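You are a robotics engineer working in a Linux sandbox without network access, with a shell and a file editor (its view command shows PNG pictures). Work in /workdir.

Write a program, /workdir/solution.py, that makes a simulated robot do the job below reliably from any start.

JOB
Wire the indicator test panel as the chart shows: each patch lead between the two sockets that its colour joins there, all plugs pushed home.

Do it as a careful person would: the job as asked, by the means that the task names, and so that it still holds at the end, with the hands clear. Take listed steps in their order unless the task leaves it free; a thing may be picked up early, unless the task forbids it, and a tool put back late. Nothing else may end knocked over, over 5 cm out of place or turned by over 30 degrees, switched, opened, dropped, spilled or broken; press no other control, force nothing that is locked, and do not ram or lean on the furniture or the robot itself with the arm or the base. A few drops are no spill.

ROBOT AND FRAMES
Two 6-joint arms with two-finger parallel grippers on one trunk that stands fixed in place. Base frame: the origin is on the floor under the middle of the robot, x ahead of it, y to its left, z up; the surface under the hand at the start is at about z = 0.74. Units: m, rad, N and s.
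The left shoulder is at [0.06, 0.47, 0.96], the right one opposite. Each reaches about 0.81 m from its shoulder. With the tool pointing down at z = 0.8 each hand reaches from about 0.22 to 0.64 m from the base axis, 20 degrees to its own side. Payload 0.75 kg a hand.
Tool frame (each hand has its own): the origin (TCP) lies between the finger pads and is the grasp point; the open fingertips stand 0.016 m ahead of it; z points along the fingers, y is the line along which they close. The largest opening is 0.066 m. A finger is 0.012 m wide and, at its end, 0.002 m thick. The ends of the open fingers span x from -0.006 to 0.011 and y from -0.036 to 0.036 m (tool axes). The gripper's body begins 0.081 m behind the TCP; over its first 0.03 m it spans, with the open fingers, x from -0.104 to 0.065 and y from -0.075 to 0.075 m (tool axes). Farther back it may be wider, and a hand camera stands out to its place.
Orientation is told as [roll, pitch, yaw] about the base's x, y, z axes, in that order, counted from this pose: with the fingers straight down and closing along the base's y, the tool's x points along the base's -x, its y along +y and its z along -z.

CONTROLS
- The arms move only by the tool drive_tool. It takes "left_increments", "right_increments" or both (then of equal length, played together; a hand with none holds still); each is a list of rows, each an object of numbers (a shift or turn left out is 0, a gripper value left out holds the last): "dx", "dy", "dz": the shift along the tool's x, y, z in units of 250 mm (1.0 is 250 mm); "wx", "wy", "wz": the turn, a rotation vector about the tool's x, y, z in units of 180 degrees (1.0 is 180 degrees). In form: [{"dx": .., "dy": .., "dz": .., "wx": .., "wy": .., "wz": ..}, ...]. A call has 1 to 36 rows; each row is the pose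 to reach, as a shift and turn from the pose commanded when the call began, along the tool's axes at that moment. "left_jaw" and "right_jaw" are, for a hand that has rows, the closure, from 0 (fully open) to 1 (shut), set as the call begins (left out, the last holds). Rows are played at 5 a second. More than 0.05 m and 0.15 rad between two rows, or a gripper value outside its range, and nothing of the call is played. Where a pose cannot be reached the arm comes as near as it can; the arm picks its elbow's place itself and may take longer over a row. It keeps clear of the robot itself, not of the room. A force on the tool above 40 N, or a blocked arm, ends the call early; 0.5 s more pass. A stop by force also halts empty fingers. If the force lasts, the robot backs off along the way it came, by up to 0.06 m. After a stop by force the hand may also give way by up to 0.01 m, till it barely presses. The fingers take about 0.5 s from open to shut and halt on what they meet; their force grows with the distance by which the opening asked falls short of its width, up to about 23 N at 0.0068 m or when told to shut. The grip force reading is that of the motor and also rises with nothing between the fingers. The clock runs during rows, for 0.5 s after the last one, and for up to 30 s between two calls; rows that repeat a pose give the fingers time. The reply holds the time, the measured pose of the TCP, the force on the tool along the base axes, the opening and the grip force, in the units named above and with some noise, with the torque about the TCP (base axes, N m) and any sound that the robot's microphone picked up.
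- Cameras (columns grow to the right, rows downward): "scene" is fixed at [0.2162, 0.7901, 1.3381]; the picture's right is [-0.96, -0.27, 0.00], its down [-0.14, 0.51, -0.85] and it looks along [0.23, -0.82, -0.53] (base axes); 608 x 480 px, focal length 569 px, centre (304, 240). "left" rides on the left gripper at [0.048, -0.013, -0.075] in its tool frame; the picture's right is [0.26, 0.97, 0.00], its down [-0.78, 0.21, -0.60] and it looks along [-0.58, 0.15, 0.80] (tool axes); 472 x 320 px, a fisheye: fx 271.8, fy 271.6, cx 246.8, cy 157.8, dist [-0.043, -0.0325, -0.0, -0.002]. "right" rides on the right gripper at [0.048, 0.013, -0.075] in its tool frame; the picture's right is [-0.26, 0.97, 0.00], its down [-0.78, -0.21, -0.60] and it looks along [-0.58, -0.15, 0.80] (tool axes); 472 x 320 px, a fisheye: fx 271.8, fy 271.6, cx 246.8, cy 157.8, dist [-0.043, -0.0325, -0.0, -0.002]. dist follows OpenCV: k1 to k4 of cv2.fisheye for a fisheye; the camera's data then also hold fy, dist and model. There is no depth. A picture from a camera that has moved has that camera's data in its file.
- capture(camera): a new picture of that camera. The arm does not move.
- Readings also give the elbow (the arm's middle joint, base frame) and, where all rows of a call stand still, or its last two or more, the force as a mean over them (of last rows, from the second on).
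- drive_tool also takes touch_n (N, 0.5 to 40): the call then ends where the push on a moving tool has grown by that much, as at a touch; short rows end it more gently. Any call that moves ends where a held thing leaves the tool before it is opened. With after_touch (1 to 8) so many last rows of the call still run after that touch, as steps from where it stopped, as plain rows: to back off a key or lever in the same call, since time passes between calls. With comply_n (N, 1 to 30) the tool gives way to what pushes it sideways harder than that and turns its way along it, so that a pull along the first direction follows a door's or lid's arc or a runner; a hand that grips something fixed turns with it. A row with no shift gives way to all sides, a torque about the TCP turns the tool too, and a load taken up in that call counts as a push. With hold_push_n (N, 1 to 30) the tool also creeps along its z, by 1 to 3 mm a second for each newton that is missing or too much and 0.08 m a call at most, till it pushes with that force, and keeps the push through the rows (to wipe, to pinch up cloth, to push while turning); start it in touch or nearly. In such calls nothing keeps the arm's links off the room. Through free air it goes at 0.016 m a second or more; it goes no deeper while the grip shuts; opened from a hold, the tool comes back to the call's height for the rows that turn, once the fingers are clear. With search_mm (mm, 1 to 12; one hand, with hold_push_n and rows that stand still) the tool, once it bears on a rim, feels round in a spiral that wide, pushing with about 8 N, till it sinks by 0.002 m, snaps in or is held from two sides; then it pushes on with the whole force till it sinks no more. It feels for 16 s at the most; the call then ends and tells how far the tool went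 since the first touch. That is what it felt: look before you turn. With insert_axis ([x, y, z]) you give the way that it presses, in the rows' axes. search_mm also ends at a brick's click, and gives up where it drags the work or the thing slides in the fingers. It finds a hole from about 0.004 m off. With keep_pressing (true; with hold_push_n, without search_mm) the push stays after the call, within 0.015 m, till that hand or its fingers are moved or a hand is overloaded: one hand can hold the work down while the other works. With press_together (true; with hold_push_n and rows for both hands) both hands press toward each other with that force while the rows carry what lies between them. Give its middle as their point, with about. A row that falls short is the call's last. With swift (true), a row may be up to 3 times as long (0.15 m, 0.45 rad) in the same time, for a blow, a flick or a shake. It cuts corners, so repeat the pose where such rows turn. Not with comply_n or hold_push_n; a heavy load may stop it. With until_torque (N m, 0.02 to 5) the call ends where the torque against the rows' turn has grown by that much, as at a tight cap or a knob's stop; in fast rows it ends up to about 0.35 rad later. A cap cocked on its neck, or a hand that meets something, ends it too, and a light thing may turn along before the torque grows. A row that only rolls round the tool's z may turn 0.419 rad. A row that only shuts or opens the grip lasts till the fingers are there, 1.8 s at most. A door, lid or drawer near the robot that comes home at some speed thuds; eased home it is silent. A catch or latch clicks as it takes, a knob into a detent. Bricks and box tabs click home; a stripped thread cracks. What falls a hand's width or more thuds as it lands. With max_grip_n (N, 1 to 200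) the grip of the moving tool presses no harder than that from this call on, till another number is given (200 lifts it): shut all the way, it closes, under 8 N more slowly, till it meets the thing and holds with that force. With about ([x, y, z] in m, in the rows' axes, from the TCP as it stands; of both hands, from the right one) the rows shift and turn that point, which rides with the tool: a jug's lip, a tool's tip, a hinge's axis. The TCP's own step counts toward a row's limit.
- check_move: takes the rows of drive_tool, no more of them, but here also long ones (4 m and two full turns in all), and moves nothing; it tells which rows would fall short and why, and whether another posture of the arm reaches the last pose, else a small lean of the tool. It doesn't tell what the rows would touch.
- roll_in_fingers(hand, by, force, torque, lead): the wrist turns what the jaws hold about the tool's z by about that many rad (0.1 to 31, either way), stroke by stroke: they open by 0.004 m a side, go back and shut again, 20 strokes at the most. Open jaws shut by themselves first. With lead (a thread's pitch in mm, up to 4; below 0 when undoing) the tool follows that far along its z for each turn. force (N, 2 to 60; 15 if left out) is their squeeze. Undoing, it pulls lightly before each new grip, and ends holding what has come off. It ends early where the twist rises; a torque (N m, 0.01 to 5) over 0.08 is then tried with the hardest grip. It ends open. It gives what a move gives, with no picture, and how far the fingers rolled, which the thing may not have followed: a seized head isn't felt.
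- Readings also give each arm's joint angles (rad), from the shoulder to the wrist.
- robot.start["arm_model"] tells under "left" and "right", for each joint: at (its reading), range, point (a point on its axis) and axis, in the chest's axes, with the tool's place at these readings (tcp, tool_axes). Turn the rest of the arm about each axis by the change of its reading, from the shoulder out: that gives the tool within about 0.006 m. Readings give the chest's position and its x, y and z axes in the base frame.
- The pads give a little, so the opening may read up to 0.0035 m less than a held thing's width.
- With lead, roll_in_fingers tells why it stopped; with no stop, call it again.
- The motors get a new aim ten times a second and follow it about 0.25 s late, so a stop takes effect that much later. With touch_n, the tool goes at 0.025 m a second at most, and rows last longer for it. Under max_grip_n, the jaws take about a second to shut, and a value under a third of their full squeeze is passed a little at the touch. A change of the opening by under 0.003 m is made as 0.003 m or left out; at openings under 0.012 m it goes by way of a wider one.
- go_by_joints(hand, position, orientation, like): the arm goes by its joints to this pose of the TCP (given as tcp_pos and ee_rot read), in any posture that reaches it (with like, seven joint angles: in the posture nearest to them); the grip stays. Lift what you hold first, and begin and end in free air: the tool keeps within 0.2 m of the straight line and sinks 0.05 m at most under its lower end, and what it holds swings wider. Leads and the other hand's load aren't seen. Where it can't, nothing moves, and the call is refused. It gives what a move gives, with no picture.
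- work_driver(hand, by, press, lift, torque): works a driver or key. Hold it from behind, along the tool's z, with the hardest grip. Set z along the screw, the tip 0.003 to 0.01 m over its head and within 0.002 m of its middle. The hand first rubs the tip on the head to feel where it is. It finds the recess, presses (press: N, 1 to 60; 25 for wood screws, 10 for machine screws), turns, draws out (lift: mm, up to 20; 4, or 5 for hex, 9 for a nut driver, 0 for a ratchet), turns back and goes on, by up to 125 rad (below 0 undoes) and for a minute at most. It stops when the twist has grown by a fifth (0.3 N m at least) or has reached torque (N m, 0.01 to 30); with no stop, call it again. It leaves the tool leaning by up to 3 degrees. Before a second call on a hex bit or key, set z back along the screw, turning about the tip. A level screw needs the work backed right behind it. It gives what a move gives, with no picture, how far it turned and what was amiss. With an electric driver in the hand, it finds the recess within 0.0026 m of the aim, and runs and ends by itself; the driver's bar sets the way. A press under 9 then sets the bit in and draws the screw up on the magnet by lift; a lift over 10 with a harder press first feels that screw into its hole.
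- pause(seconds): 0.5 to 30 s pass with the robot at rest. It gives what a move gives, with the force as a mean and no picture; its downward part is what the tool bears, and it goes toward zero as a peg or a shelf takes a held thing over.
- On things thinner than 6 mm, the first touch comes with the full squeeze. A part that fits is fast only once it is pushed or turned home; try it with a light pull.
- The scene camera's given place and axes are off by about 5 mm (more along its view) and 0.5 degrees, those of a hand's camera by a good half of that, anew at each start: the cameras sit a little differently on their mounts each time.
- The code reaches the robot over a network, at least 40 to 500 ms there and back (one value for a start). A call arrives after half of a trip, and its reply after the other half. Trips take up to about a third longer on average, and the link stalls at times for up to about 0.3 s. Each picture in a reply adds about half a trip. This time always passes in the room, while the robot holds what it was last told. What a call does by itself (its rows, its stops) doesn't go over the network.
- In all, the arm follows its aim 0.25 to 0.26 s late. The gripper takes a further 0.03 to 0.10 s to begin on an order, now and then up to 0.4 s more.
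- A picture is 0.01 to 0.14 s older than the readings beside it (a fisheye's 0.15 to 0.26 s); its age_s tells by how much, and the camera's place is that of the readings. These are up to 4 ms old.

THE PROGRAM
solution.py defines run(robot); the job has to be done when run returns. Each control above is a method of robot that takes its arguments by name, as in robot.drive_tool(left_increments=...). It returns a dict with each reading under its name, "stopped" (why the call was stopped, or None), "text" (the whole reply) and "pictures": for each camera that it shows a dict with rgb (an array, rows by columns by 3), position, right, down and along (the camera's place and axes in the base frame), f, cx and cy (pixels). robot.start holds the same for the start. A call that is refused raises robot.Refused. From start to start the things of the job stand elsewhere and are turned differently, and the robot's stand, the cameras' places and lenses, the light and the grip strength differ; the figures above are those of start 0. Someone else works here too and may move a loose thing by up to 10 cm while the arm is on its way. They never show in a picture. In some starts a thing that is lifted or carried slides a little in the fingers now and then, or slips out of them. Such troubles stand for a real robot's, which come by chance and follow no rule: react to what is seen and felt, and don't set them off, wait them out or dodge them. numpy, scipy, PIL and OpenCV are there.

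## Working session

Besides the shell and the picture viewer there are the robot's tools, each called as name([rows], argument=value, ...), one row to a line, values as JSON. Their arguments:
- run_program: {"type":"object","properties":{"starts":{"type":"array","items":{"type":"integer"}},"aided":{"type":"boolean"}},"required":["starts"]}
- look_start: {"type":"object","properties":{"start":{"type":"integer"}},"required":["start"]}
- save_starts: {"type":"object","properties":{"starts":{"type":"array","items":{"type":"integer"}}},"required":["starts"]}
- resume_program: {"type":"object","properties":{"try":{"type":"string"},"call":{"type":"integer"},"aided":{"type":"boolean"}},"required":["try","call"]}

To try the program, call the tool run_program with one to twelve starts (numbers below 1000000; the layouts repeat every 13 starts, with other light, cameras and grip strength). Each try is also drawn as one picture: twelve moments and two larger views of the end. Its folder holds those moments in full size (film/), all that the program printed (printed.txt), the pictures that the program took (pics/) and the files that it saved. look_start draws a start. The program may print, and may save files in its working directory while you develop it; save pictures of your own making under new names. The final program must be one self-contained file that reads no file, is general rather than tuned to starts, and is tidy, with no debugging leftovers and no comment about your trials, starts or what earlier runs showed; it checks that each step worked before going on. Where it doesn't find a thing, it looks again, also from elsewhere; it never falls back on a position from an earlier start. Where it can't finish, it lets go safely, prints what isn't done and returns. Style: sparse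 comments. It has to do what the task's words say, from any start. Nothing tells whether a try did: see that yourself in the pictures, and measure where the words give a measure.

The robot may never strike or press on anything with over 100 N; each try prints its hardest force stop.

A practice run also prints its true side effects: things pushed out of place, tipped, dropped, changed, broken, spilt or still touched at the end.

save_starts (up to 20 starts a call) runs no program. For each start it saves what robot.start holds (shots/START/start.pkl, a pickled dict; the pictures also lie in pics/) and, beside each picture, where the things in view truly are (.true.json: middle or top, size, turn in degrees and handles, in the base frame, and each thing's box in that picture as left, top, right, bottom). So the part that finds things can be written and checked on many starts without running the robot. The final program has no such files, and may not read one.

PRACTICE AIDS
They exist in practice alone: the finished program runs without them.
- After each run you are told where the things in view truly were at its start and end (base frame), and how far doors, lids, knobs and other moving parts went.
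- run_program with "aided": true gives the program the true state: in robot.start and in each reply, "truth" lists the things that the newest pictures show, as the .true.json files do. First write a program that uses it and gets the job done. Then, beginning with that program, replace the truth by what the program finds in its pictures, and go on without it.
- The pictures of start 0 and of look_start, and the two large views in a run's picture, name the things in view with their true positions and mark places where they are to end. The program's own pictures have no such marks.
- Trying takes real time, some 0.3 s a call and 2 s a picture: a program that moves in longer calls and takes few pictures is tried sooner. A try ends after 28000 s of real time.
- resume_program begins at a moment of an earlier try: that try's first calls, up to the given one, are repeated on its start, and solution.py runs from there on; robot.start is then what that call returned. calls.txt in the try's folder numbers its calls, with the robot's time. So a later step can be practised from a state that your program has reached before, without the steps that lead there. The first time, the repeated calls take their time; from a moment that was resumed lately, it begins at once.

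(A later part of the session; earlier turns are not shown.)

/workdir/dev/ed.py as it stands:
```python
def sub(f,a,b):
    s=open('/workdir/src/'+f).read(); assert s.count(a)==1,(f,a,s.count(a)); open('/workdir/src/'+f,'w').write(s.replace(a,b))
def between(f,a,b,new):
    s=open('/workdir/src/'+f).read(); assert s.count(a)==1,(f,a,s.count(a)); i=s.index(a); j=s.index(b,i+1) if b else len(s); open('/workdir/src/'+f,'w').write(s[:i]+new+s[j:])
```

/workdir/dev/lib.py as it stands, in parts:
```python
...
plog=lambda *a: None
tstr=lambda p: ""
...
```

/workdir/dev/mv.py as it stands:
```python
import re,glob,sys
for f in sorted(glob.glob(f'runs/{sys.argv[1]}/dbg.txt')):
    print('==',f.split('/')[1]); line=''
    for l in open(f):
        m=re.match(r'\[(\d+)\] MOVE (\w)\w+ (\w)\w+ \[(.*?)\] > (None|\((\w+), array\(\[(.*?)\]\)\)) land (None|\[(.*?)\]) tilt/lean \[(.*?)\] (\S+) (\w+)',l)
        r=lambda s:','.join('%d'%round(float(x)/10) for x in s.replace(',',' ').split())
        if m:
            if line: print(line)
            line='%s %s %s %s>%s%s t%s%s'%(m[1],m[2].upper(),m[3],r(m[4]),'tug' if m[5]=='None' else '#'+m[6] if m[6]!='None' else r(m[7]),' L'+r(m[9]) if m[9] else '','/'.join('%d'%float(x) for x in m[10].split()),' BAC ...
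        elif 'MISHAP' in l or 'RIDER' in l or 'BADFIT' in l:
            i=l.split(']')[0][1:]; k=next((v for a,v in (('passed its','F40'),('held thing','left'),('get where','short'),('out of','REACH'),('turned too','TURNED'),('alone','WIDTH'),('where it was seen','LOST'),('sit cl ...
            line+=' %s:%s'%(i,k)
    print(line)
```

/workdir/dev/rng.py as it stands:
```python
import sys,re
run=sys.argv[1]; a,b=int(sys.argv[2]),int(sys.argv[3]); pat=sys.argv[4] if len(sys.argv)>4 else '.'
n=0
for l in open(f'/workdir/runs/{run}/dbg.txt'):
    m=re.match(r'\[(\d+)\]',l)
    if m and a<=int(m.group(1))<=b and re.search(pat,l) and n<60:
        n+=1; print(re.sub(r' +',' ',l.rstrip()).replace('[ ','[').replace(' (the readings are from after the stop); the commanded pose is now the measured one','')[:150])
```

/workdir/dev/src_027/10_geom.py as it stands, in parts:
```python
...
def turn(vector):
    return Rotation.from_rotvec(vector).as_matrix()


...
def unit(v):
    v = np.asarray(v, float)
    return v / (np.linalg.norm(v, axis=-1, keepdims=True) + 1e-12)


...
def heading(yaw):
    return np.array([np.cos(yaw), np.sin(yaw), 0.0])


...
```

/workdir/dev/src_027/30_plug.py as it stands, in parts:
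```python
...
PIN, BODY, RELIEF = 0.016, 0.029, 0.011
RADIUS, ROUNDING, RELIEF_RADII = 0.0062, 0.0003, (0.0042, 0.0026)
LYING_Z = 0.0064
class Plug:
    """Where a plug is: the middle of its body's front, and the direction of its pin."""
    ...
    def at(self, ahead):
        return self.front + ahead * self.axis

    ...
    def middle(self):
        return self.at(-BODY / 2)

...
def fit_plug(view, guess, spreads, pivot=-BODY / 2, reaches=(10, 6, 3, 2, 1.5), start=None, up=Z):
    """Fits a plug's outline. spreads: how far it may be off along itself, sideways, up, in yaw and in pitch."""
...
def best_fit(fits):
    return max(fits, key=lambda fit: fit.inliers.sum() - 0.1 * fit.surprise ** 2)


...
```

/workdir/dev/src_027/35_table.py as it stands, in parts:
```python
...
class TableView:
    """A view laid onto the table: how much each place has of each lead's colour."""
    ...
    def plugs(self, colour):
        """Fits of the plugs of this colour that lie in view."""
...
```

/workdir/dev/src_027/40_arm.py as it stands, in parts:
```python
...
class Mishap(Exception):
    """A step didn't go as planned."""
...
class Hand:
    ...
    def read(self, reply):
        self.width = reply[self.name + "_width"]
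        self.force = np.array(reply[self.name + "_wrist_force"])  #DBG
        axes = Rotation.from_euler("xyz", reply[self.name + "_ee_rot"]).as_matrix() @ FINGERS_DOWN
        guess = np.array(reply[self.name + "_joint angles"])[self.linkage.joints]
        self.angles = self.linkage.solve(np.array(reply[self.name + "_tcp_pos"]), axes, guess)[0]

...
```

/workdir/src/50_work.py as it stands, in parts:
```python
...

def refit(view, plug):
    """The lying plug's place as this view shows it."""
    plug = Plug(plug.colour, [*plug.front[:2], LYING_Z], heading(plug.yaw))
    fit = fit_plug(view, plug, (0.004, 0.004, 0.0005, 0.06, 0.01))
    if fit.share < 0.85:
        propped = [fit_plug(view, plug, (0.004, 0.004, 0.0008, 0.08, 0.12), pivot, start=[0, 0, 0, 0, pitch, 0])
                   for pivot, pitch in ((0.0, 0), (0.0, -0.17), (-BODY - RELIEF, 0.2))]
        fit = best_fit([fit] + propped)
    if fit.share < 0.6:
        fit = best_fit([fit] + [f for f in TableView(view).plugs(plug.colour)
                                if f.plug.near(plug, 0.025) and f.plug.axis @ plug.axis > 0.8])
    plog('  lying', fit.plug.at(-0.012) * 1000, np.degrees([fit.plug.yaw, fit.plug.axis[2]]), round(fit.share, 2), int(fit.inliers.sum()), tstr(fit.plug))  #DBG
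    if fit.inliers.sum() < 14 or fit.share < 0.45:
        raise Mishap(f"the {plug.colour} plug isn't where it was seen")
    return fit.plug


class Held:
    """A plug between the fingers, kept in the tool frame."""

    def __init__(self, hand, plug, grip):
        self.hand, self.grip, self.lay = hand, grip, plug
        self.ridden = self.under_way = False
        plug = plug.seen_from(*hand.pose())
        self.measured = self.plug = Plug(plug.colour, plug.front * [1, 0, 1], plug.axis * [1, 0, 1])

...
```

run_program(starts=[142,151,153,155,156,159], aided=true)

```text
start 142: the program ran to its end; ended at 2337 s after 1141 calls; force stops 4, the hardest at 40 N; side effects: none; picture: runs/028_start142/film.png
truly, at the start (base frame, m): red patch lead middle [0.346, 0.093, 0.742]; red banana plug middle [0.481, 0.095, 0.746], turned 80.0 degrees; red banana plug middle [0.472, 0.044, 0.746], turned 80.0 degrees; yellow patch lead middle [0.283, -0.068, 0.742]; yellow banana plug middle [0.413, -0.106, 0.746], turned 63.0 degrees; yellow banana plug middle [0.389, -0.152, 0.746], turned 62.0 degrees; black patch lead middle [0.358, 0.363, 0.742]; black banana plug middle [0.486, 0.32, 0.746], turned 60.0 degrees; black banana plug middle [0.46, 0.275, 0.746], turned 60.0 degrees; green patch lead middle [0.366, -0.107, 0.747]; green banana plug middle [0.475, -0.028, 0.746], turned 113.0 degrees; green banana plug middle [0.494, -0.076, 0.746], turned 113.0 degrees
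truly, at the end (base frame, m): red patch lead middle [0.416, 0.234, 0.752]; red banana plug middle [0.539, 0.306, 0.78], turned 90.0 degrees; red banana plug middle [0.54, 0.162, 0.78], turned 90.0 degrees; yellow patch lead middle [0.42, 0.132, 0.756]; yellow banana plug middle [0.54, 0.238, 0.78], turned 90.0 degrees; yellow banana plug middle [0.54, 0.017, 0.78], turned 90.0 degrees; black patch lead middle [0.446, -0.023, 0.764]; black banana plug middle [0.54, -0.128, 0.78], turned 90.0 degrees; black banana plug middle [0.537, 0.093, 0.78], turned 91.0 degrees; green patch lead middle [0.416, -0.204, 0.766]; green banana plug middle [0.54, -0.197, 0.78], turned -89.0 degrees
Setback: another lead lies between the fingers and the black plug.
Setback: the left arm stopped in row 11 (left hand): the force on the tool passed its limit at 40 N (the readings are from after the stop).
Setback: the left arm stopped in row 34 (left hand): the force on the tool passed its limit at 40 N (the readings are from after the stop).
Setback: the left arm stopped in row 9 (left hand): the force on the tool passed its limit at 40 N (the readings are from after the stop).
Setback: the left arm stopped in row 8 (left hand): the force on the tool passed its limit at 40 N (the readings are from after the stop).
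Setback: the green plug isn't where it was seen.
Setback: the green plug isn't where it was seen.
Setback: the green plug isn't where it was seen.
Setback: the green plug isn't where it was seen.
Setback: the green plug isn't where it was seen.
Setback: the green plug isn't where it was seen.
Setback: the green plug isn't where it was seen.
Setback: the green plug isn't where it was seen.
Setback: the green plug isn't where it was seen.
Setback: the green plug isn't where it was seen.
Setback: the green plug isn't where it was seen.
Setback: the green plug isn't where it was seen.
Not done: the black plug isn't seen to be home in BATTERY -.
Not done: the green plug isn't in FLASHER LOAD.

start 151: the program ran to its end; ended at 1434 s after 849 calls; force stops 1, the hardest at 40 N; side effects: none; picture: runs/028_start151/film.png
truly, at the start (base frame, m): red patch lead middle [0.296, 0.143, 0.743]; red banana plug middle [0.432, 0.145, 0.746], turned 83.0 degrees; red banana plug middle [0.42, 0.104, 0.746], turned 85.0 degrees; yellow patch lead middle [0.347, -0.15, 0.742]; yellow banana plug middle [0.479, -0.179, 0.746], turned 67.0 degrees; yellow banana plug middle [0.458, -0.226, 0.746], turned 67.0 degrees; black patch lead middle [0.286, 0.201, 0.744]; black banana plug middle [0.412, 0.247, 0.746], turned 100.0 degrees; black banana plug middle [0.421, 0.198, 0.746], turned 95.0 degrees; green patch lead middle [0.336, 0.06, 0.743]; green banana plug middle [0.465, 0.021, 0.746], turned 61.0 degrees; green banana plug middle [0.441, -0.026, 0.746], turned 62.0 degrees
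truly, at the end (base frame, m): red patch lead middle [0.412, 0.238, 0.759]; red banana plug middle [0.54, 0.306, 0.78], turned 90.0 degrees; red banana plug middle [0.54, 0.161, 0.78], turned 90.0 degrees; yellow patch lead middle [0.418, 0.129, 0.76]; yellow banana plug middle [0.54, 0.238, 0.78], turned 90.0 degrees; yellow banana plug middle [0.54, 0.017, 0.78], turned 89.0 degrees; black patch lead middle [0.419, -0.018, 0.76]; black banana plug middle [0.54, 0.093, 0.78], turned 90.0 degrees; black banana plug middle [0.54, -0.128, 0.78], turned 90.0 degrees; green patch lead middle [0.412, -0.125, 0.759]; green banana plug middle [0.54, -0.052, 0.78], turned 90.0 degrees; green banana plug middle [0.54, -0.196, 0.78], turned 90.0 degrees
Setback: the black plug has turned too far in the fingers.
Setback: the left arm stopped in row 29 (left hand): the force on the tool passed its limit at 40 N (the readings are from after the stop).
All four leads are wired as the chart shows, and all plugs are home.

start 153: the program ran to its end; ended at 1452 s after 824 calls; force stops 0; side effects: none; picture: runs/028_start153/film.png
truly, at the start (base frame, m): red patch lead middle [0.331, 0.047, 0.745]; red banana plug middle [0.446, 0.132, 0.746], turned 117.0 degrees; red banana plug middle [0.451, 0.082, 0.747], turned 122.0 degrees; yellow patch lead middle [0.297, -0.076, 0.742]; yellow banana plug middle [0.428, -0.106, 0.746], turned 66.0 degrees; yellow banana plug middle [0.407, -0.153, 0.746], turned 66.0 degrees; black patch lead middle [0.282, 0.299, 0.742]; black banana plug middle [0.412, 0.264, 0.746], turned 64.0 degrees; black banana plug middle [0.389, 0.217, 0.746], turned 64.0 degrees; green patch lead middle [0.369, 0.05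, 0.742]; green banana plug middle [0.497, 0.011, 0.746], turned 64.0 degrees; green banana plug middle [0.475, -0.036, 0.746], turned 62.0 degrees
truly, at the end (base frame, m): red patch lead middle [0.412, 0.237, 0.758]; red banana plug middle [0.54, 0.307, 0.78], turned 90.0 degrees; red banana plug middle [0.54, 0.162, 0.78], turned 90.0 degrees; yellow patch lead middle [0.419, 0.128, 0.76]; yellow banana plug middle [0.54, 0.239, 0.78], turned 90.0 degrees; yellow banana plug middle [0.54, 0.017, 0.78], turned 90.0 degrees; black patch lead middle [0.419, -0.021, 0.758]; black banana plug middle [0.54, 0.094, 0.78], turned 90.0 degrees; green patch lead middle [0.412, -0.127, 0.759]; green banana plug middle [0.54, -0.051, 0.78], turned 90.0 degrees; green banana plug middle [0.54, -0.196, 0.78], turned 90.0 degrees
Setback: the fingers didn't close on the yellow plug alone.
Setback: the fingers didn't close on the yellow plug alone.
All four leads are wired as the chart shows, and all plugs are home.

start 155: the program ran to its end; ended at 1600 s after 815 calls; force stops 0; side effects: none; picture: runs/028_start155/film.png
truly, at the start (base frame, m): red patch lead middle [0.346, 0.093, 0.742]; red banana plug middle [0.481, 0.095, 0.746], turned 80.0 degrees; red banana plug middle [0.472, 0.044, 0.746], turned 80.0 degrees; yellow patch lead middle [0.283, -0.068, 0.742]; yellow banana plug middle [0.413, -0.106, 0.746], turned 63.0 degrees; yellow banana plug middle [0.389, -0.152, 0.746], turned 62.0 degrees; black patch lead middle [0.358, 0.363, 0.742]; black banana plug middle [0.486, 0.32, 0.746], turned 60.0 degrees; black banana plug middle [0.46, 0.275, 0.746], turned 60.0 degrees; green patch lead middle [0.366, -0.107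, 0.747]; green banana plug middle [0.475, -0.028, 0.746], turned 113.0 degrees; green banana plug middle [0.494, -0.076, 0.746], turned 113.0 degrees
truly, at the end (base frame, m): red patch lead middle [0.412, 0.235, 0.758]; red banana plug middle [0.54, 0.306, 0.78], turned 90.0 degrees; red banana plug middle [0.54, 0.162, 0.78], turned 90.0 degrees; yellow patch lead middle [0.419, 0.127, 0.758]; yellow banana plug middle [0.54, 0.238, 0.78], turned 90.0 degrees; yellow banana plug middle [0.54, 0.017, 0.78], turned 90.0 degrees; black patch lead middle [0.419, -0.018, 0.76]; black banana plug middle [0.54, 0.093, 0.78], turned 90.0 degrees; black banana plug middle [0.54, -0.129, 0.78], turned 91.0 degrees; green patch lead middle [0.414, -0.125, 0.761]; green banana plug middle [0.54, -0.196, 0.78], turned -90.0 degrees; green banana plug middle [0.54, -0.052, 0.78], turned -90.0 degrees
All four leads are wired as the chart shows, and all plugs are home.

start 156: the program ran to its end; ended at 1665 s after 965 calls; force stops 0; side effects: none; picture: runs/028_start156/film.png
truly, at the start (base frame, m): red patch lead middle [0.305, 0.163, 0.742]; red banana plug middle [0.459, 0.145, 0.746], turned 83.0 degrees; red banana plug middle [0.39, 0.081, 0.746], turned 70.0 degrees; yellow patch lead middle [0.342, -0.025, 0.742]; yellow banana plug middle [0.471, -0.062, 0.746], turned 62.0 degrees; yellow banana plug middle [0.449, -0.108, 0.746], turned 61.0 degrees; black patch lead middle [0.277, 0.287, 0.742]; black banana plug middle [0.411, 0.298, 0.746], turned 84.0 degrees; black banana plug middle [0.406, 0.247, 0.746], turned 84.0 degrees; green patch lead middle [0.313, 0.061, 0.744]; green banana plug middle [0.463, 0.04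, 0.746], turned 77.0 degrees; green banana plug middle [0.411, 0.007, 0.747], turned 84.0 degrees
truly, at the end (base frame, m): red patch lead middle [0.412, 0.289, 0.759]; red banana plug middle [0.54, 0.357, 0.78], turned 90.0 degrees; red banana plug middle [0.54, 0.212, 0.78], turned 90.0 degrees; yellow patch lead middle [0.419, 0.176, 0.758]; yellow banana plug middle [0.54, 0.289, 0.78], turned 90.0 degrees; yellow banana plug middle [0.54, 0.067, 0.78], turned 90.0 degrees; black patch lead middle [0.419, 0.027, 0.759]; black banana plug middle [0.54, 0.144, 0.78], turned 91.0 degrees; black banana plug middle [0.54, -0.078, 0.78], turned 90.0 degrees; green patch lead middle [0.412, -0.074, 0.759]; green banana plug middle [0.54, -0.001, 0.78], turned 90.0 degrees; green banana plug middle [0.54, -0.146, 0.78], turned 90.0 degrees
Setback: the black plug has turned too far in the fingers.
Setback: the black plug has turned too far in the fingers.
Setback: another lead lies between the fingers and the black plug.
All four leads are wired as the chart shows, and all plugs are home.

start 159: the program ran to its end; ended at 1497 s after 842 calls; force stops 0; side effects: none; picture: runs/028_start159/film.png
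truly, at the start (base frame, m): red patch lead middle [0.306, 0.088, 0.742]; red banana plug middle [0.44, 0.1, 0.746], turned 84.0 degrees; red banana plug middle [0.435, 0.048, 0.746], turned 84.0 degrees; yellow patch lead middle [0.327, -0.151, 0.742]; yellow banana plug middle [0.461, -0.146, 0.746], turned 81.0 degrees; yellow banana plug middle [0.453, -0.197, 0.746], turned 81.0 degrees; black patch lead middle [0.343, 0.247, 0.742]; black banana plug middle [0.473, 0.285, 0.746], turned 95.0 degrees; black banana plug middle [0.477, 0.233, 0.746], turned 95.0 degrees; green patch lead middle [0.372, -0.047, 0.742]; green banana plug middle [0.506, -0.037, 0.746], turned 83.0 degrees; green banana plug middle [0.5, -0.089, 0.746], turned 83.0 degrees
truly, at the end (base frame, m): red patch lead middle [0.412, 0.236, 0.758]; red banana plug middle [0.54, 0.306, 0.78], turned 90.0 degrees; red banana plug middle [0.54, 0.162, 0.78], turned 90.0 degrees; yellow patch lead middle [0.44, 0.127, 0.767]; yellow banana plug middle [0.54, 0.017, 0.78], turned 90.0 degrees; yellow banana plug middle [0.54, 0.238, 0.78], turned 90.0 degrees; black patch lead middle [0.443, -0.017, 0.763]; black banana plug middle [0.54, -0.128, 0.78], turned 90.0 degrees; black banana plug middle [0.54, 0.093, 0.78], turned 90.0 degrees; green patch lead middle [0.412, -0.126, 0.757]; green banana plug middle [0.54, -0.052, 0.78], turned 90.0 degrees; green banana plug middle [0.54, -0.196, 0.78], turned 90.0 degrees
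Setback: the left arm stopped in row 5 (left hand): the held thing left the tool.
All four leads are wired as the chart shows, and all plugs are home.
```

```bash
cd /workdir; head -1 runs/028_start142/dbg.txt; python3 dev/mv.py '028_start142' | cut -c1-120; grep -n "press\|STOPPED\|socket 3\|snap" runs/028_start142/dbg.txt | sed 's/  */ /g; s/(the readings.*//' | cut -d: -f2- | cut -c1-135 | awk '/socket 3/{p=1} p' | head -60
```

```text
[0] FORCED [False]
== 028_start142
35 L r -7,4>#0 L-16,10 t20/0/0
116 L r -14,11>#2 t15/0/0
183 L y -14,-16>#1 L-16,8 t30/-8/0 195:rider 197:rider
312 L y -14,7>#4 t20/0/-20
385 L b -7,27>#3 L-16,-6 t15/0/-10 394:[394] MISHAP another lead lies between the fingers and the b
410 L b -9,22>#3 L-16,-6 t15/0/-10 490:F40 533:F40 555:F40 598:F40
616 L b -7,1>tug L-9,5 t20/0/0
647 L b -6,4>tug L-13,7 t20/0/0
680 L b -8,9>-16,-4 t20/0/0
714 R b -15,-5>#6 t15/16/10
784 L g -19,9>-14,8 L-18,-4 t20/0/0
835 R g -11,3>#7 L-16,-16 t25/16/0
925 R g -7,-13>#5 t15/0/20 927:LOST
943 R g -7,-13>#5 t15/0/20 945:LOST
961 R g -7,-13>#5 t15/0/20 963:LOST
979 R g -7,-13>tug L-13,-17 t15/0/0 981:LOST
997 R g -7,-13>#5 t15/0/20 999:LOST
1015 R g -7,-13>#5 t15/0/20 1017:LOST
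1033 R g -7,-13>tug L-11,-19 t15/0/0 1035:LOST
1051 R g -7,-13>#5 t15/0/20 1053:LOST
1069 R g -7,-13>#5 t15/0/20 1071:LOST
1087 R g -7,-13>tug L-13,-17 t15/0/0 1089:LOST
1105 R g -7,-13>#5 t15/0/20 1107:LOST
1123 R g -7,-13>#5 t15/0/20 1125:LOST
[475] socket 3 gap 6.8946 [-0.1 -0. ] [0.1 0.1] 0.75 41 TRUE [-22.5 43. 39. ] 0 91
[484] press 8.0 miss [10.4 1.5 0.6] F [-8.9 2.7 -1.4] 0.0061 False TRUE [-22.5 43. 40. ] 2 89
[485] press 11.0 miss [10. 1.1 0.1] F [-12.6 3.6 -2.5] 0.0061 False TRUE [-22.5 43. 41. ] 1 89
[486] press 14.0 miss [ 9.6 1.1 -0.1] F [-13.9 1.9 -3.4] 0.0063 False TRUE [-22.5 43. 41. ] 1 89
[487] press 17.0 miss [7.8 1.3 1. ] F [-12.8 -1.3 -2.6] 0.0065 False TRUE [-21.5 43. 40. ] 1 90
[488] press 20.0 miss [5.7 1.2 1.2] F [-14. -1.2 -2.8] 0.0067 False TRUE [-20.5 43. 40. ] 1 90
[489] press 23.0 miss [4.3 1. 1.2] F [-23.8 4.6 -2. ] 0.0068 False TRUE [-18.5 43. 40. ] 1 90
[490] STOPPED stopped in row 11 (left hand): the force on the tool passed its limit at 40 N 
[497] socket 3 gap 3.5611 [-0.2 -0. ] [0.4 0. ] 0.64 35 TRUE [-20.5 43. 40. ] 1 90
[506] press 8.0 miss [7.6 0.4 2. ] F [-12.8 4.4 -1.8] 0.0061 False TRUE [-20.5 43. 40. ] 0 91
[507] press 11.0 miss [7.6 0.9 1.7] F [-10.9 0.8 -1.4] 0.0061 False TRUE [-19.5 43. 40. ] 1 90
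[508] press 14.0 miss [7.3 1.3 1.5] F [-8.9 -1. 1.1] 0.0061 False TRUE [-19.5 43. 40. ] 1 90
[509] press 17.0 miss [7.1 1.6 2. ] F [-7.6 -5.5 1.3] 0.0061 False TRUE [-19.5 43. 40. ] 1 91
[510] press 20.0 miss [6.1 1.1 2.7] F [-10.2 -7.7 0.6] 0.0061 False TRUE [-18.5 43. 40. ] 1 91
[511] press 23.0 miss [5.8 1.4 2.8] F [-19.3 -0.9 5.3] 0.0063 False TRUE [-18.5 43. 40. ] 1 91
[512] press 26.0 miss [5.8 1.8 2.4] F [-34.7 9.3 -1.4] 0.0063 False TRUE [-18.5 43. 40. ] 1 90
[513] press 29.0 miss [5.5 2. 2.4] F [-32.3 6.8 0.4] 0.0063 False TRUE [-18.5 43. 40. ] 2 90
[516] socket 3 gap 2.2727 [-0.1 -0. ] [0.5 0.1] 0.51 28 TRUE [-18.5 43. 40. ] 1 89
[525] press 8.0 miss [7.5 1.5 1.2] F [-2.2 -2.5 -3.3] 0.0061 False TRUE [-18.5 43. 40. ] 1 89
[526] press 11.0 miss [7.3 1.5 1.2] F [-6.8 -1.7 -3.1] 0.0061 False TRUE [-18.5 43. 40. ] 1 89
[527] press 14.0 miss [6.4 1. 1.1] F [-9.5 -2.4 -1.1] 0.0063 False TRUE [-18.5 43. 41. ] 0 89
[528] press 17.0 miss [4.9 1.5 1.1] F [-9.3 -3.9 -1.7] 0.0067 False TRUE [-18.5 43. 40. ] 1 89
[529] press 20.0 miss [4.1 1.8 1.8] F [-21.8 4.7 -1.4] 0.0068 False TRUE [-18.5 43. 40. ] 1 90
[530] press 23.0 miss [4. 1.8 2.2] F [-27.2 7.3 -1.7] 0.0068 False TRUE [-18.5 43. 40. ] 1 91
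[531] press 26.0 miss [4. 1.9 2.1] F [-31.5 9.5 -0.5] 0.0068 False TRUE [-18.5 43. 40. ] 1 91
[532] press 29.0 miss [4.1 2.1 2.1] F [-34. 9.1 -1.6] 0.0068 False TRUE [-18.5 43. 40. ] 1 90
[533] STOPPED stopped in row 34 (left hand): the force on the tool passed its limit at 40 N 
[540] socket 3 gap 2.0412 [-0.2 0. ] [ 0.3 -0.1] 0.6 33 TRUE [-18.5 43. 40. ] 0 89
[549] press 8.0 miss [5.9 1.1 0.6] F [-10.3 3. -0.1] 0.0063 False TRUE [-18.5 43. 40. ] 1 90
[550] press 11.0 miss [5.7 1.3 0.5] F [-10.5 0.2 0.5] 0.0063 False TRUE [-18.5 43. 40. ] 2 90
[551] press 14.0 miss [5.5 1.2 1.3] F [-10.2 -2.9 4.8] 0.0063 False TRUE [-18.5 43. 40. ] 1 91
[552] press 17.0 miss [5.4 1.5 1.2] F [-19.7 4.3 3.2] 0.0063 False TRUE [-18.5 43. 40. ] 1 91
[553] press 20.0 miss [5.1 1.4 1.5] F [-27.2 9.2 2.7] 0.0063 False TRUE [-18.5 43. 40. ] 1 91
[554] press 23.0 miss [4.8 1.8 1.1] F [-24.2 2.6 4.3] 0.0065 False TRUE [-18.5 43. 40. ] 1 90
[555] STOPPED stopped in row 9 (left hand): the force on the tool passed its limit at 40 N 
[562] socket 3 gap 1.983 [-0.2 0. ] [ 0.6 -0. ] 0.62 34 TRUE [-18.5 43. 40. ] 1 89
[571] press 8.0 miss [5.3 0.9 0.9] F [-10.2 2.8 -2.7] 0.0063 False TRUE [-18.5 43. 40. ] 1 89
[572] press 11.0 miss [5.3 1.2 1.1] F [-17.4 7. -1.9] 0.0063 False TRUE [-18.5 43. 40. ] 1 89
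[573] press 14.0 miss [5.1 1.3 1. ] F [-16.2 4.4 -1.1] 0.0065 False TRUE [-18.5 43. 40. ] 1 89
[574] press 17.0 miss [5. 1.4 1.3] F [-18.2 4.2 -1.7] 0.0065 False TRUE [-18.5 43. 40. ] 1 89
[575] press 20.0 miss [4.9 1.5 2.4] F [-21.1 4.6 -1.3] 0.0065 False TRUE [-18.5 43. 40. ] 1 91
[576] press 23.0 miss [4.7 1.6 2.6] F [-23.3 1.1 -0.1] 0.0065 False TRUE [-18.5 43. 40. ] 1 91
[577] press 26.0 miss [4.5 2. 2.4] F [-25.6 2.5 1.9] 0.0065 False TRUE [-18.5 43. 40. ] 1 91
[578] press 29.0 miss [4.5 2. 2.6] F [-23.2 -0.4 1.3] 0.0065 False TRUE [-18.5 43. 40. ] 2 90
[579] press 32.0 miss [4.2 2.1 2.7] F [-31.9 4.8 -1.8] 0.0068 False TRUE [-18.5 43. 40. ] 1 90
[582] socket 3 gap 2.2564 [-0.2 -0. ] [0.5 0.1] 0.51 28 TRUE [-18.5 43. 40. ] 1 89
[591] press 8.0 miss [6.4 0.9 0.5] F [-13.8 6.4 -3.4] 0.0061 False TRUE [-19.5 43. 40. ] 1 89
[592] press 11.0 miss [6.3 0.8 0.3] F [-13.7 4.7 -1.2] 0.0061 False TRUE [-18.5 43. 40. ] 1 89
[593] press 14.0 miss [6.2 0.8 0.3] F [-9. -2.4 -1.3] 0.0061 False TRUE [-18.5 43. 40. ] 0 89
[594] press 17.0 miss [6.1 1.2 0.8] F [-18.4 4.6 -2. ] 0.0061 False TRUE [-18.5 43. 40. ] 1 89
[595] press 20.0 miss [5.8 1.4 1.4] F [-21.2 4.8 -1.7] 0.0061 False TRUE [-18.5 43. 40. ] 1 90
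[596] press 23.0 miss [5.6 1.7 1.6] F [-18. -0.1 -0.6] 0.0063 False TRUE [-18.5 43. 40. ] 2 90
[597] press 26.0 miss [5.4 1.8 1.7] F [-27.8 4.4 0.3] 0.0063 False TRUE [-18.5 43. 40. ] 2 90
[598] STOPPED stopped in row 8 (left hand): the force on the tool passed its limit at 40 N 
[760] press 8.0 miss [ 8.9 -1.2 0.1] F [-10.1 -3. -1. ] 0.0061 False TRUE [ -21.5 -178. 40. ] -1 90
[761] press 11.0 miss [ 7.5 -0.9 -0.6] F [-8.4 0.1 -2.1] 0.0063 False TRUE [ -21.5 -178. 40. ] -1 89
[762] press 14.0 miss [ 6.9 -0.1 -0.4] F [-21.3 -7.7 -0.4] 0.0065 False TRUE [ -20.5 -179. 40. ] 0 89
[763] press 17.0 miss [4.9 0.6 0.4] F [-22.3 -5.4 -1.9] 0.0067 False TRUE [ -19.5 -179. 40. ] 1 90
[764] TEXT ['heard: snap']
[764] press 20.0 miss [1.8 0.5 0.5] F [-15.2 2.4 -2. ] 0.0067 True TRUE [ -16.5 -179. 40. ] 1 90
```

View /workdir/runs/028_start142/maps.png

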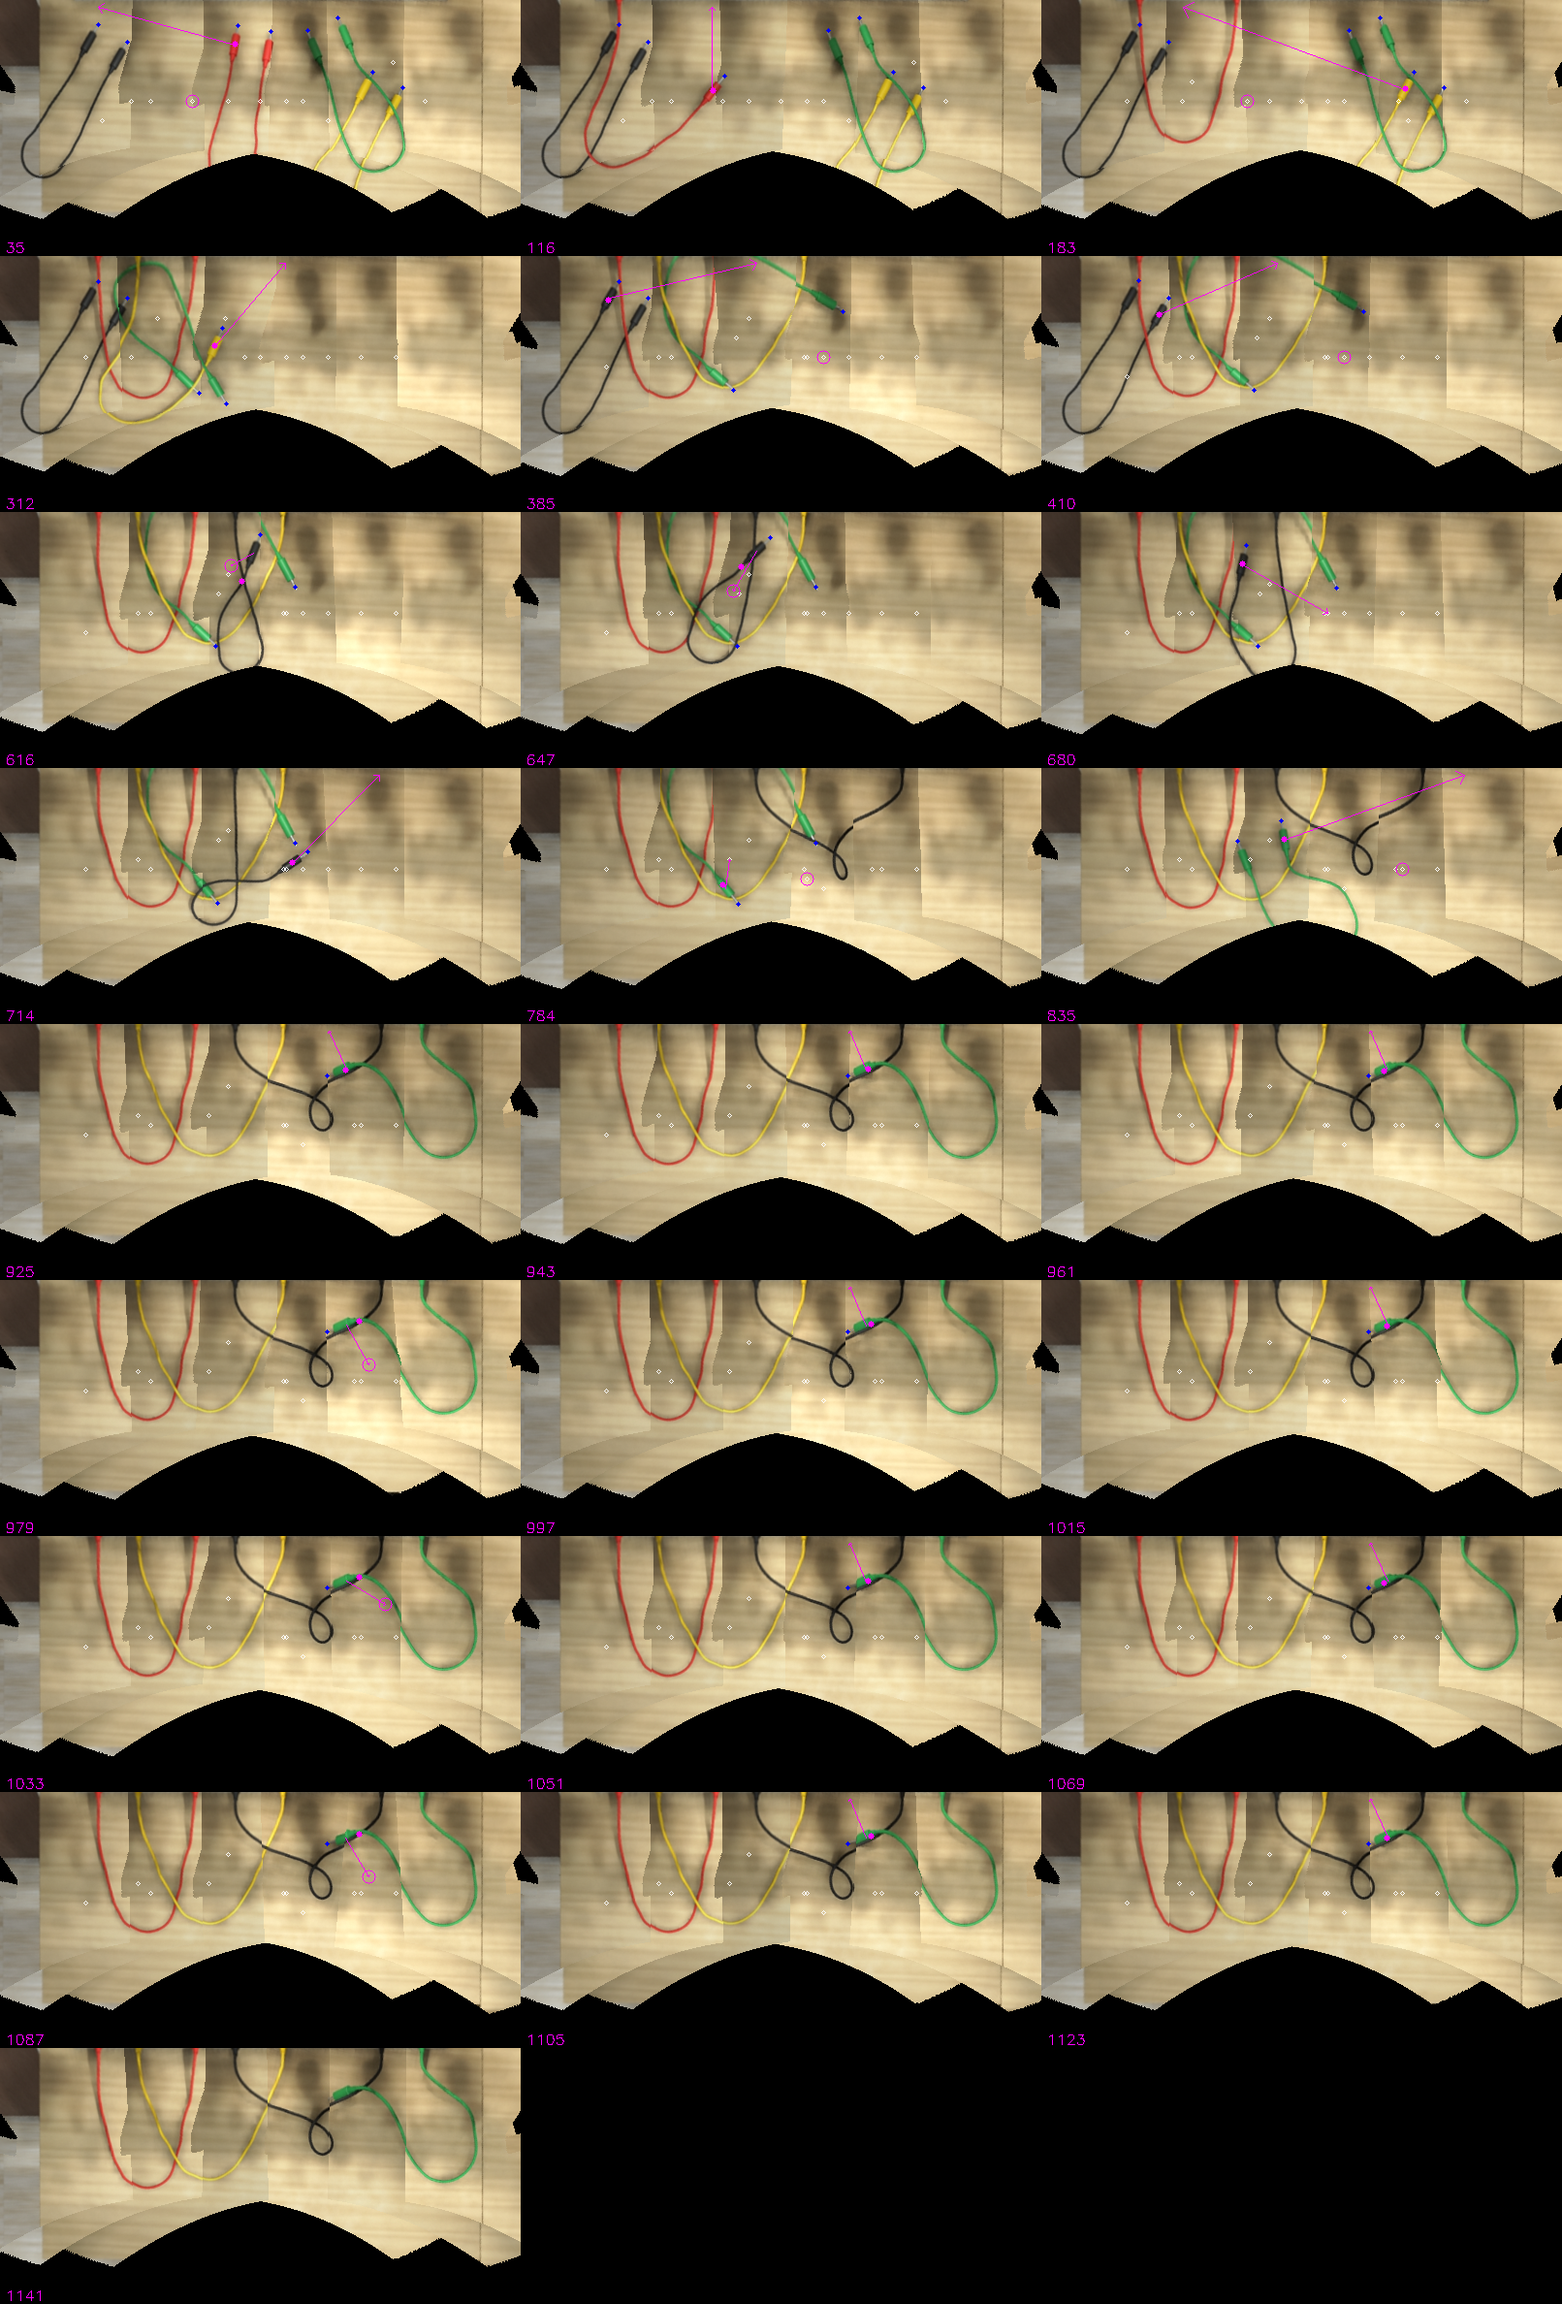

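```bash
cd /workdir; python3 dev/rng.py 028_start142 436 476 'RIDER|UNFIT|ABOVE|feed|measured' | cut -c1-110 | tail -12;  python3 dev/rng.py 028_start142 915 963 'seen|lying|MISHAP' | cut -c1-150; python3 dev/pr2.py 028 | cut -c1-330 | head -1; python3 - <<'E'
import pickle,cv2,numpy as np
log=pickle.load(open('runs/028_start142/log.pkl','rb'))
caps=[i for i,l in enumerate(log) if l[0]=='capture']
def near(i): return min(caps,key=lambda c:abs(c-i))
def im(i,box):
    i=near(i); p=list(log[i][2]['pictures'].values())[0]['rgb'][...,::-1]
    return cv2.putText(cv2.resize(np.ascontiguousarray(p[box[0]:box[1],box[2]:box[3]]),(300,300),interpolation=cv2.INTER_CUBIC),str(i),(4,14),0,0.5,(255,0,255))
a=[im(i,(30,250,130,350)) for i in (456,462,475,497,516,582)]+[im(i,(0,260,110,370)) for i in (927,981)]
cv2.imwrite('view/m.png',np.vstack([np.hstack(a[:4]),np.hstack(a[4:])]))
E
```

```text
[450] measured [-73.7 39.2 34.2] yp [-0.5 -0.7] x [0. -0.2 -0.3] 0.8272 1.0 False
[450] ABOVE
[462] feed 2.5 3 depth -0.9436 off [0.5 -1.2] TRUE [-32.5 44. 38. ] 0 90
[463] feed 5.0 3 depth -0.8929 off [-0.9 -1.5] TRUE [-32.5 43. 38. ] 0 90
[464] feed 7.5 3 depth -0.804 off [-0.9 -1.6] TRUE [-32.5 43. 38. ] 0 90
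[465] feed 7.5 2 depth -0.8864 off [-1.3 -1.9] TRUE [-32.5 43. 38. ] 0 91
[466] feed 5.0 1 depth 2.8141 off [-0.5 -0.4] TRUE [-28.5 43. 39. ] 0 92
[467] feed 7.5 1 depth 3.1843 off [-0.5 -0.3] TRUE [-28.5 43. 39. ] 0 92
[468] feed 7.5 1 depth 4.6032 off [-0.6 -0.1] TRUE [-27.5 43. 39. ] 0 92
[469] feed 10.0 1 depth 4.8037 off [-0.7 -0.1] TRUE [-26.5 43. 39. ] 0 92
[470] feed 10.0 1 depth 8.2345 off [-0.5 0. ] TRUE [-23.5 43. 39. ] 0 92
[471] feed 12.5 1 depth 8.7055 off [-0.6 -0.2] TRUE [-22.5 43. 39. ] 0 91
[925] seen green [-74.4 -130. ] 108 48 0.013 {'b': 1.3} TRUE [-87.5 -122. 19. ] -75 49
[927] lying [-79.5 -124.4 7.4] [106.5 -3.7] 0.33 18 TRUE [-87.5 -122. 19. ] -75 49
[927] MISHAP the green plug isn't where it was seen
[943] seen green [-74.7 -129.7] 107 48 0.017 {'b': 1.3} TRUE [-87.5 -122. 19. ] -75 49
[945] lying [-79.5 -124.3 7.3] [106.2 -3.2] 0.4 22 TRUE [-87.5 -122. 19. ] -75 49
[945] MISHAP the green plug isn't where it was seen
[961] seen green [-74.4 -129.7] 108 47 0.009 {'b': 1.3} TRUE [-87.5 -122. 19. ] -75 49
[963] lying [-79.2 -124.5 7.2] [108. -3.3] 0.31 17 TRUE [-87.5 -122. 19. ] -75 49
[963] MISHAP the green plug isn't where it was seen
142 0l q4 4.6>0.4 8S.. | 2l q4 6.4>-0.0 14..S.. | 1l q4 6.1>0.8 23.....S.. | 1l q4 0.8>-0.2 23. | 4l q4 8.1>0.2 23.....S.. | 3l q4 6.9>3.6 23......F | 3l q4 3.6>2.3 29........ | 3l q4 2.3>2.0 29........F | 3l q4 2.0>2.0 23......F | 3l q4 2.0>2.3 32......... | 3l q4 2.3>5.5 26.......F | 6r q4 5.5>0.3 20....S.. | 7r q4 6.2>-0.2 26
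```

View /workdir/view/m.png

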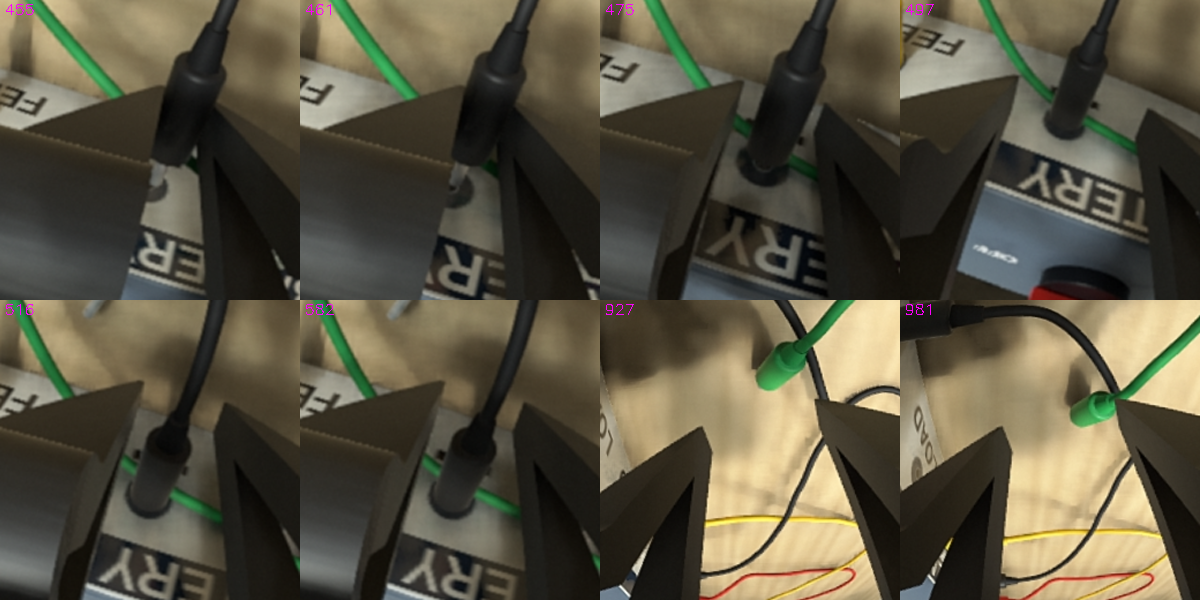

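```bash
cd /workdir; cat dev/lib.py | head -30; python3 - <<'E'
exec(open('/workdir/dev/ed.py').read())
f='50_work.py'
between(f,"def refit(view, plug):","class Held:",'''def steep_guesses(view, plug):
    """Plugs that stand on one end and would show in this view where the lying one does."""
    ray = unit(plug.middle - view.position)
    for angle in (-0.9, -0.5, 0.5, 0.9):
        axis = turn(angle * unit(np.cross(plug.axis, ray))) @ plug.axis
        height = max(0.002 - (PIN + BODY / 2) * axis[2], RADIUS + BODY / 2 * abs(axis[2]))
        yield Plug(plug.colour, plug.at(0) + ray * (height - plug.middle[2]) / ray[2] + BODY / 2 * (axis - plug.axis), axis)


def refit(view, seen):
    """The lying plug's place as this view shows it."""
    plug = Plug(seen.colour, [*seen.front[:2], LYING_Z], heading(seen.yaw))
    fit = fit_plug(view, plug, (0.004, 0.004, 0.0005, 0.06, 0.01))
    if fit.share < 0.85:
        propped = [fit_plug(view, plug, (0.004, 0.004, 0.0008, 0.08, 0.12), pivot, start=[0, 0, 0, 0, pitch, 0])
                   for pivot, pitch in ((0.0, 0), (0.0, -0.17), (-BODY - RELIEF, 0.2))]
        fit = best_fit([fit] + propped)
    if fit.share < 0.6:
        flat = [fit] + [f for f in TableView(view).plugs(plug.colour)
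                        if f.plug.near(plug, 0.025) and f.plug.axis @ plug.axis > 0.8]
        guesses = [seen] + [guess for f in flat for guess in steep_guesses(view, f.plug)]
        steep = [fit_plug(view, guess, (0.004, 0.004, 0.003, 0.15, 0.15)) for guess in guesses]
        fit = best_fit(flat + [f for f in steep if f.share > 0.75])
    plog('  lying', fit.plug.at(-0.012) * 1000, np.degrees([fit.plug.yaw, fit.plug.axis[2]]), round(fit.share, 2), int(fit.inliers.sum()), tstr(fit.plug))  #DBG
    if fit.inliers.sum() < 14 or fit.share < 0.45:
        raise Mishap(f"the {plug.colour} plug isn't where it was seen")
    return fit.plug


''')
sub(f,"""        yield Plug(plug.colour, plug.at(0) + ray * (height - plug.middle[2]) / ray[2] + BODY / 2 * (axis - plug.axis), axis)
""","""        middle = plug.middle + ray * (height - plug.middle[2]) / ray[2]
        yield Plug(plug.colour, middle + BODY / 2 * axis, axis)
""")
E
cat > dev/forced.py <<'E'

FORCED = [False]
E
dev/build.sh dev/forced.py
```

```text
import pickle, sys, glob, time
exec(''.join(open(f).read() for f in sorted(glob.glob('/workdir/src/*.py'))))
sys.path.insert(0,'/workdir/dev')
from mont import mont, overlay
np.set_printoptions(precision=1, suppress=True, linewidth=200)
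LOG={}
plog=lambda *a: None
tstr=lambda p: ""
def load_views(path):
    out=[]
    for i,n,d,P,A,w,t in pickle.load(open(path,'rb')):
        v=View.__new__(View)
        if 'rgb' not in d:
            if LOG.get('path')!=path: LOG.update(path=path,log=pickle.load(open(path.replace('views.pkl','log.pkl'),'rb')))
            v=View(LOG['log'][i][2]['pictures'][n]); v.__dict__.update(d)
            if n!='scene': v.clear[finger_mask(v.placed(A.T@(v.position-P),A.T@v.axes),w)]=0
        v.__dict__.update(d); out.append((i,n,v,P,A,w,t))
    return out
def crop(v, centre, half=60, scale=4, gain=1.0, im=None):
    u=np.round(v.project(centre)).astype(int); s=1 if im is None else im.shape[1]//v.rgb.shape[1]
    src=v.rgb if im is None else im
    pad=cv2.copyMakeBorder(src,400*s,400*s,400*s,400*s,cv2.BORDER_CONSTANT)
    c=pad[(u[1]-half+400)*s:(u[1]+half+400)*s,(u[0]-half+400)*s:(u[0]+half+400)*s]
    c=cv2.resize(c,(2*half*scale,)*2,interpolation=cv2.INTER_CUBIC)
    return np.clip(c[::-1,::-1]*float(gain),0,255).astype(np.uint8)
def load_fits(pattern, kind):
    out=[]
    for f in sorted(glob.glob(f'/workdir/runs/{pattern}/fits.pkl')):
        for k,i,vd,gd,ex,t in pickle.load(open(f,'rb')):
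            if k==kind:
```

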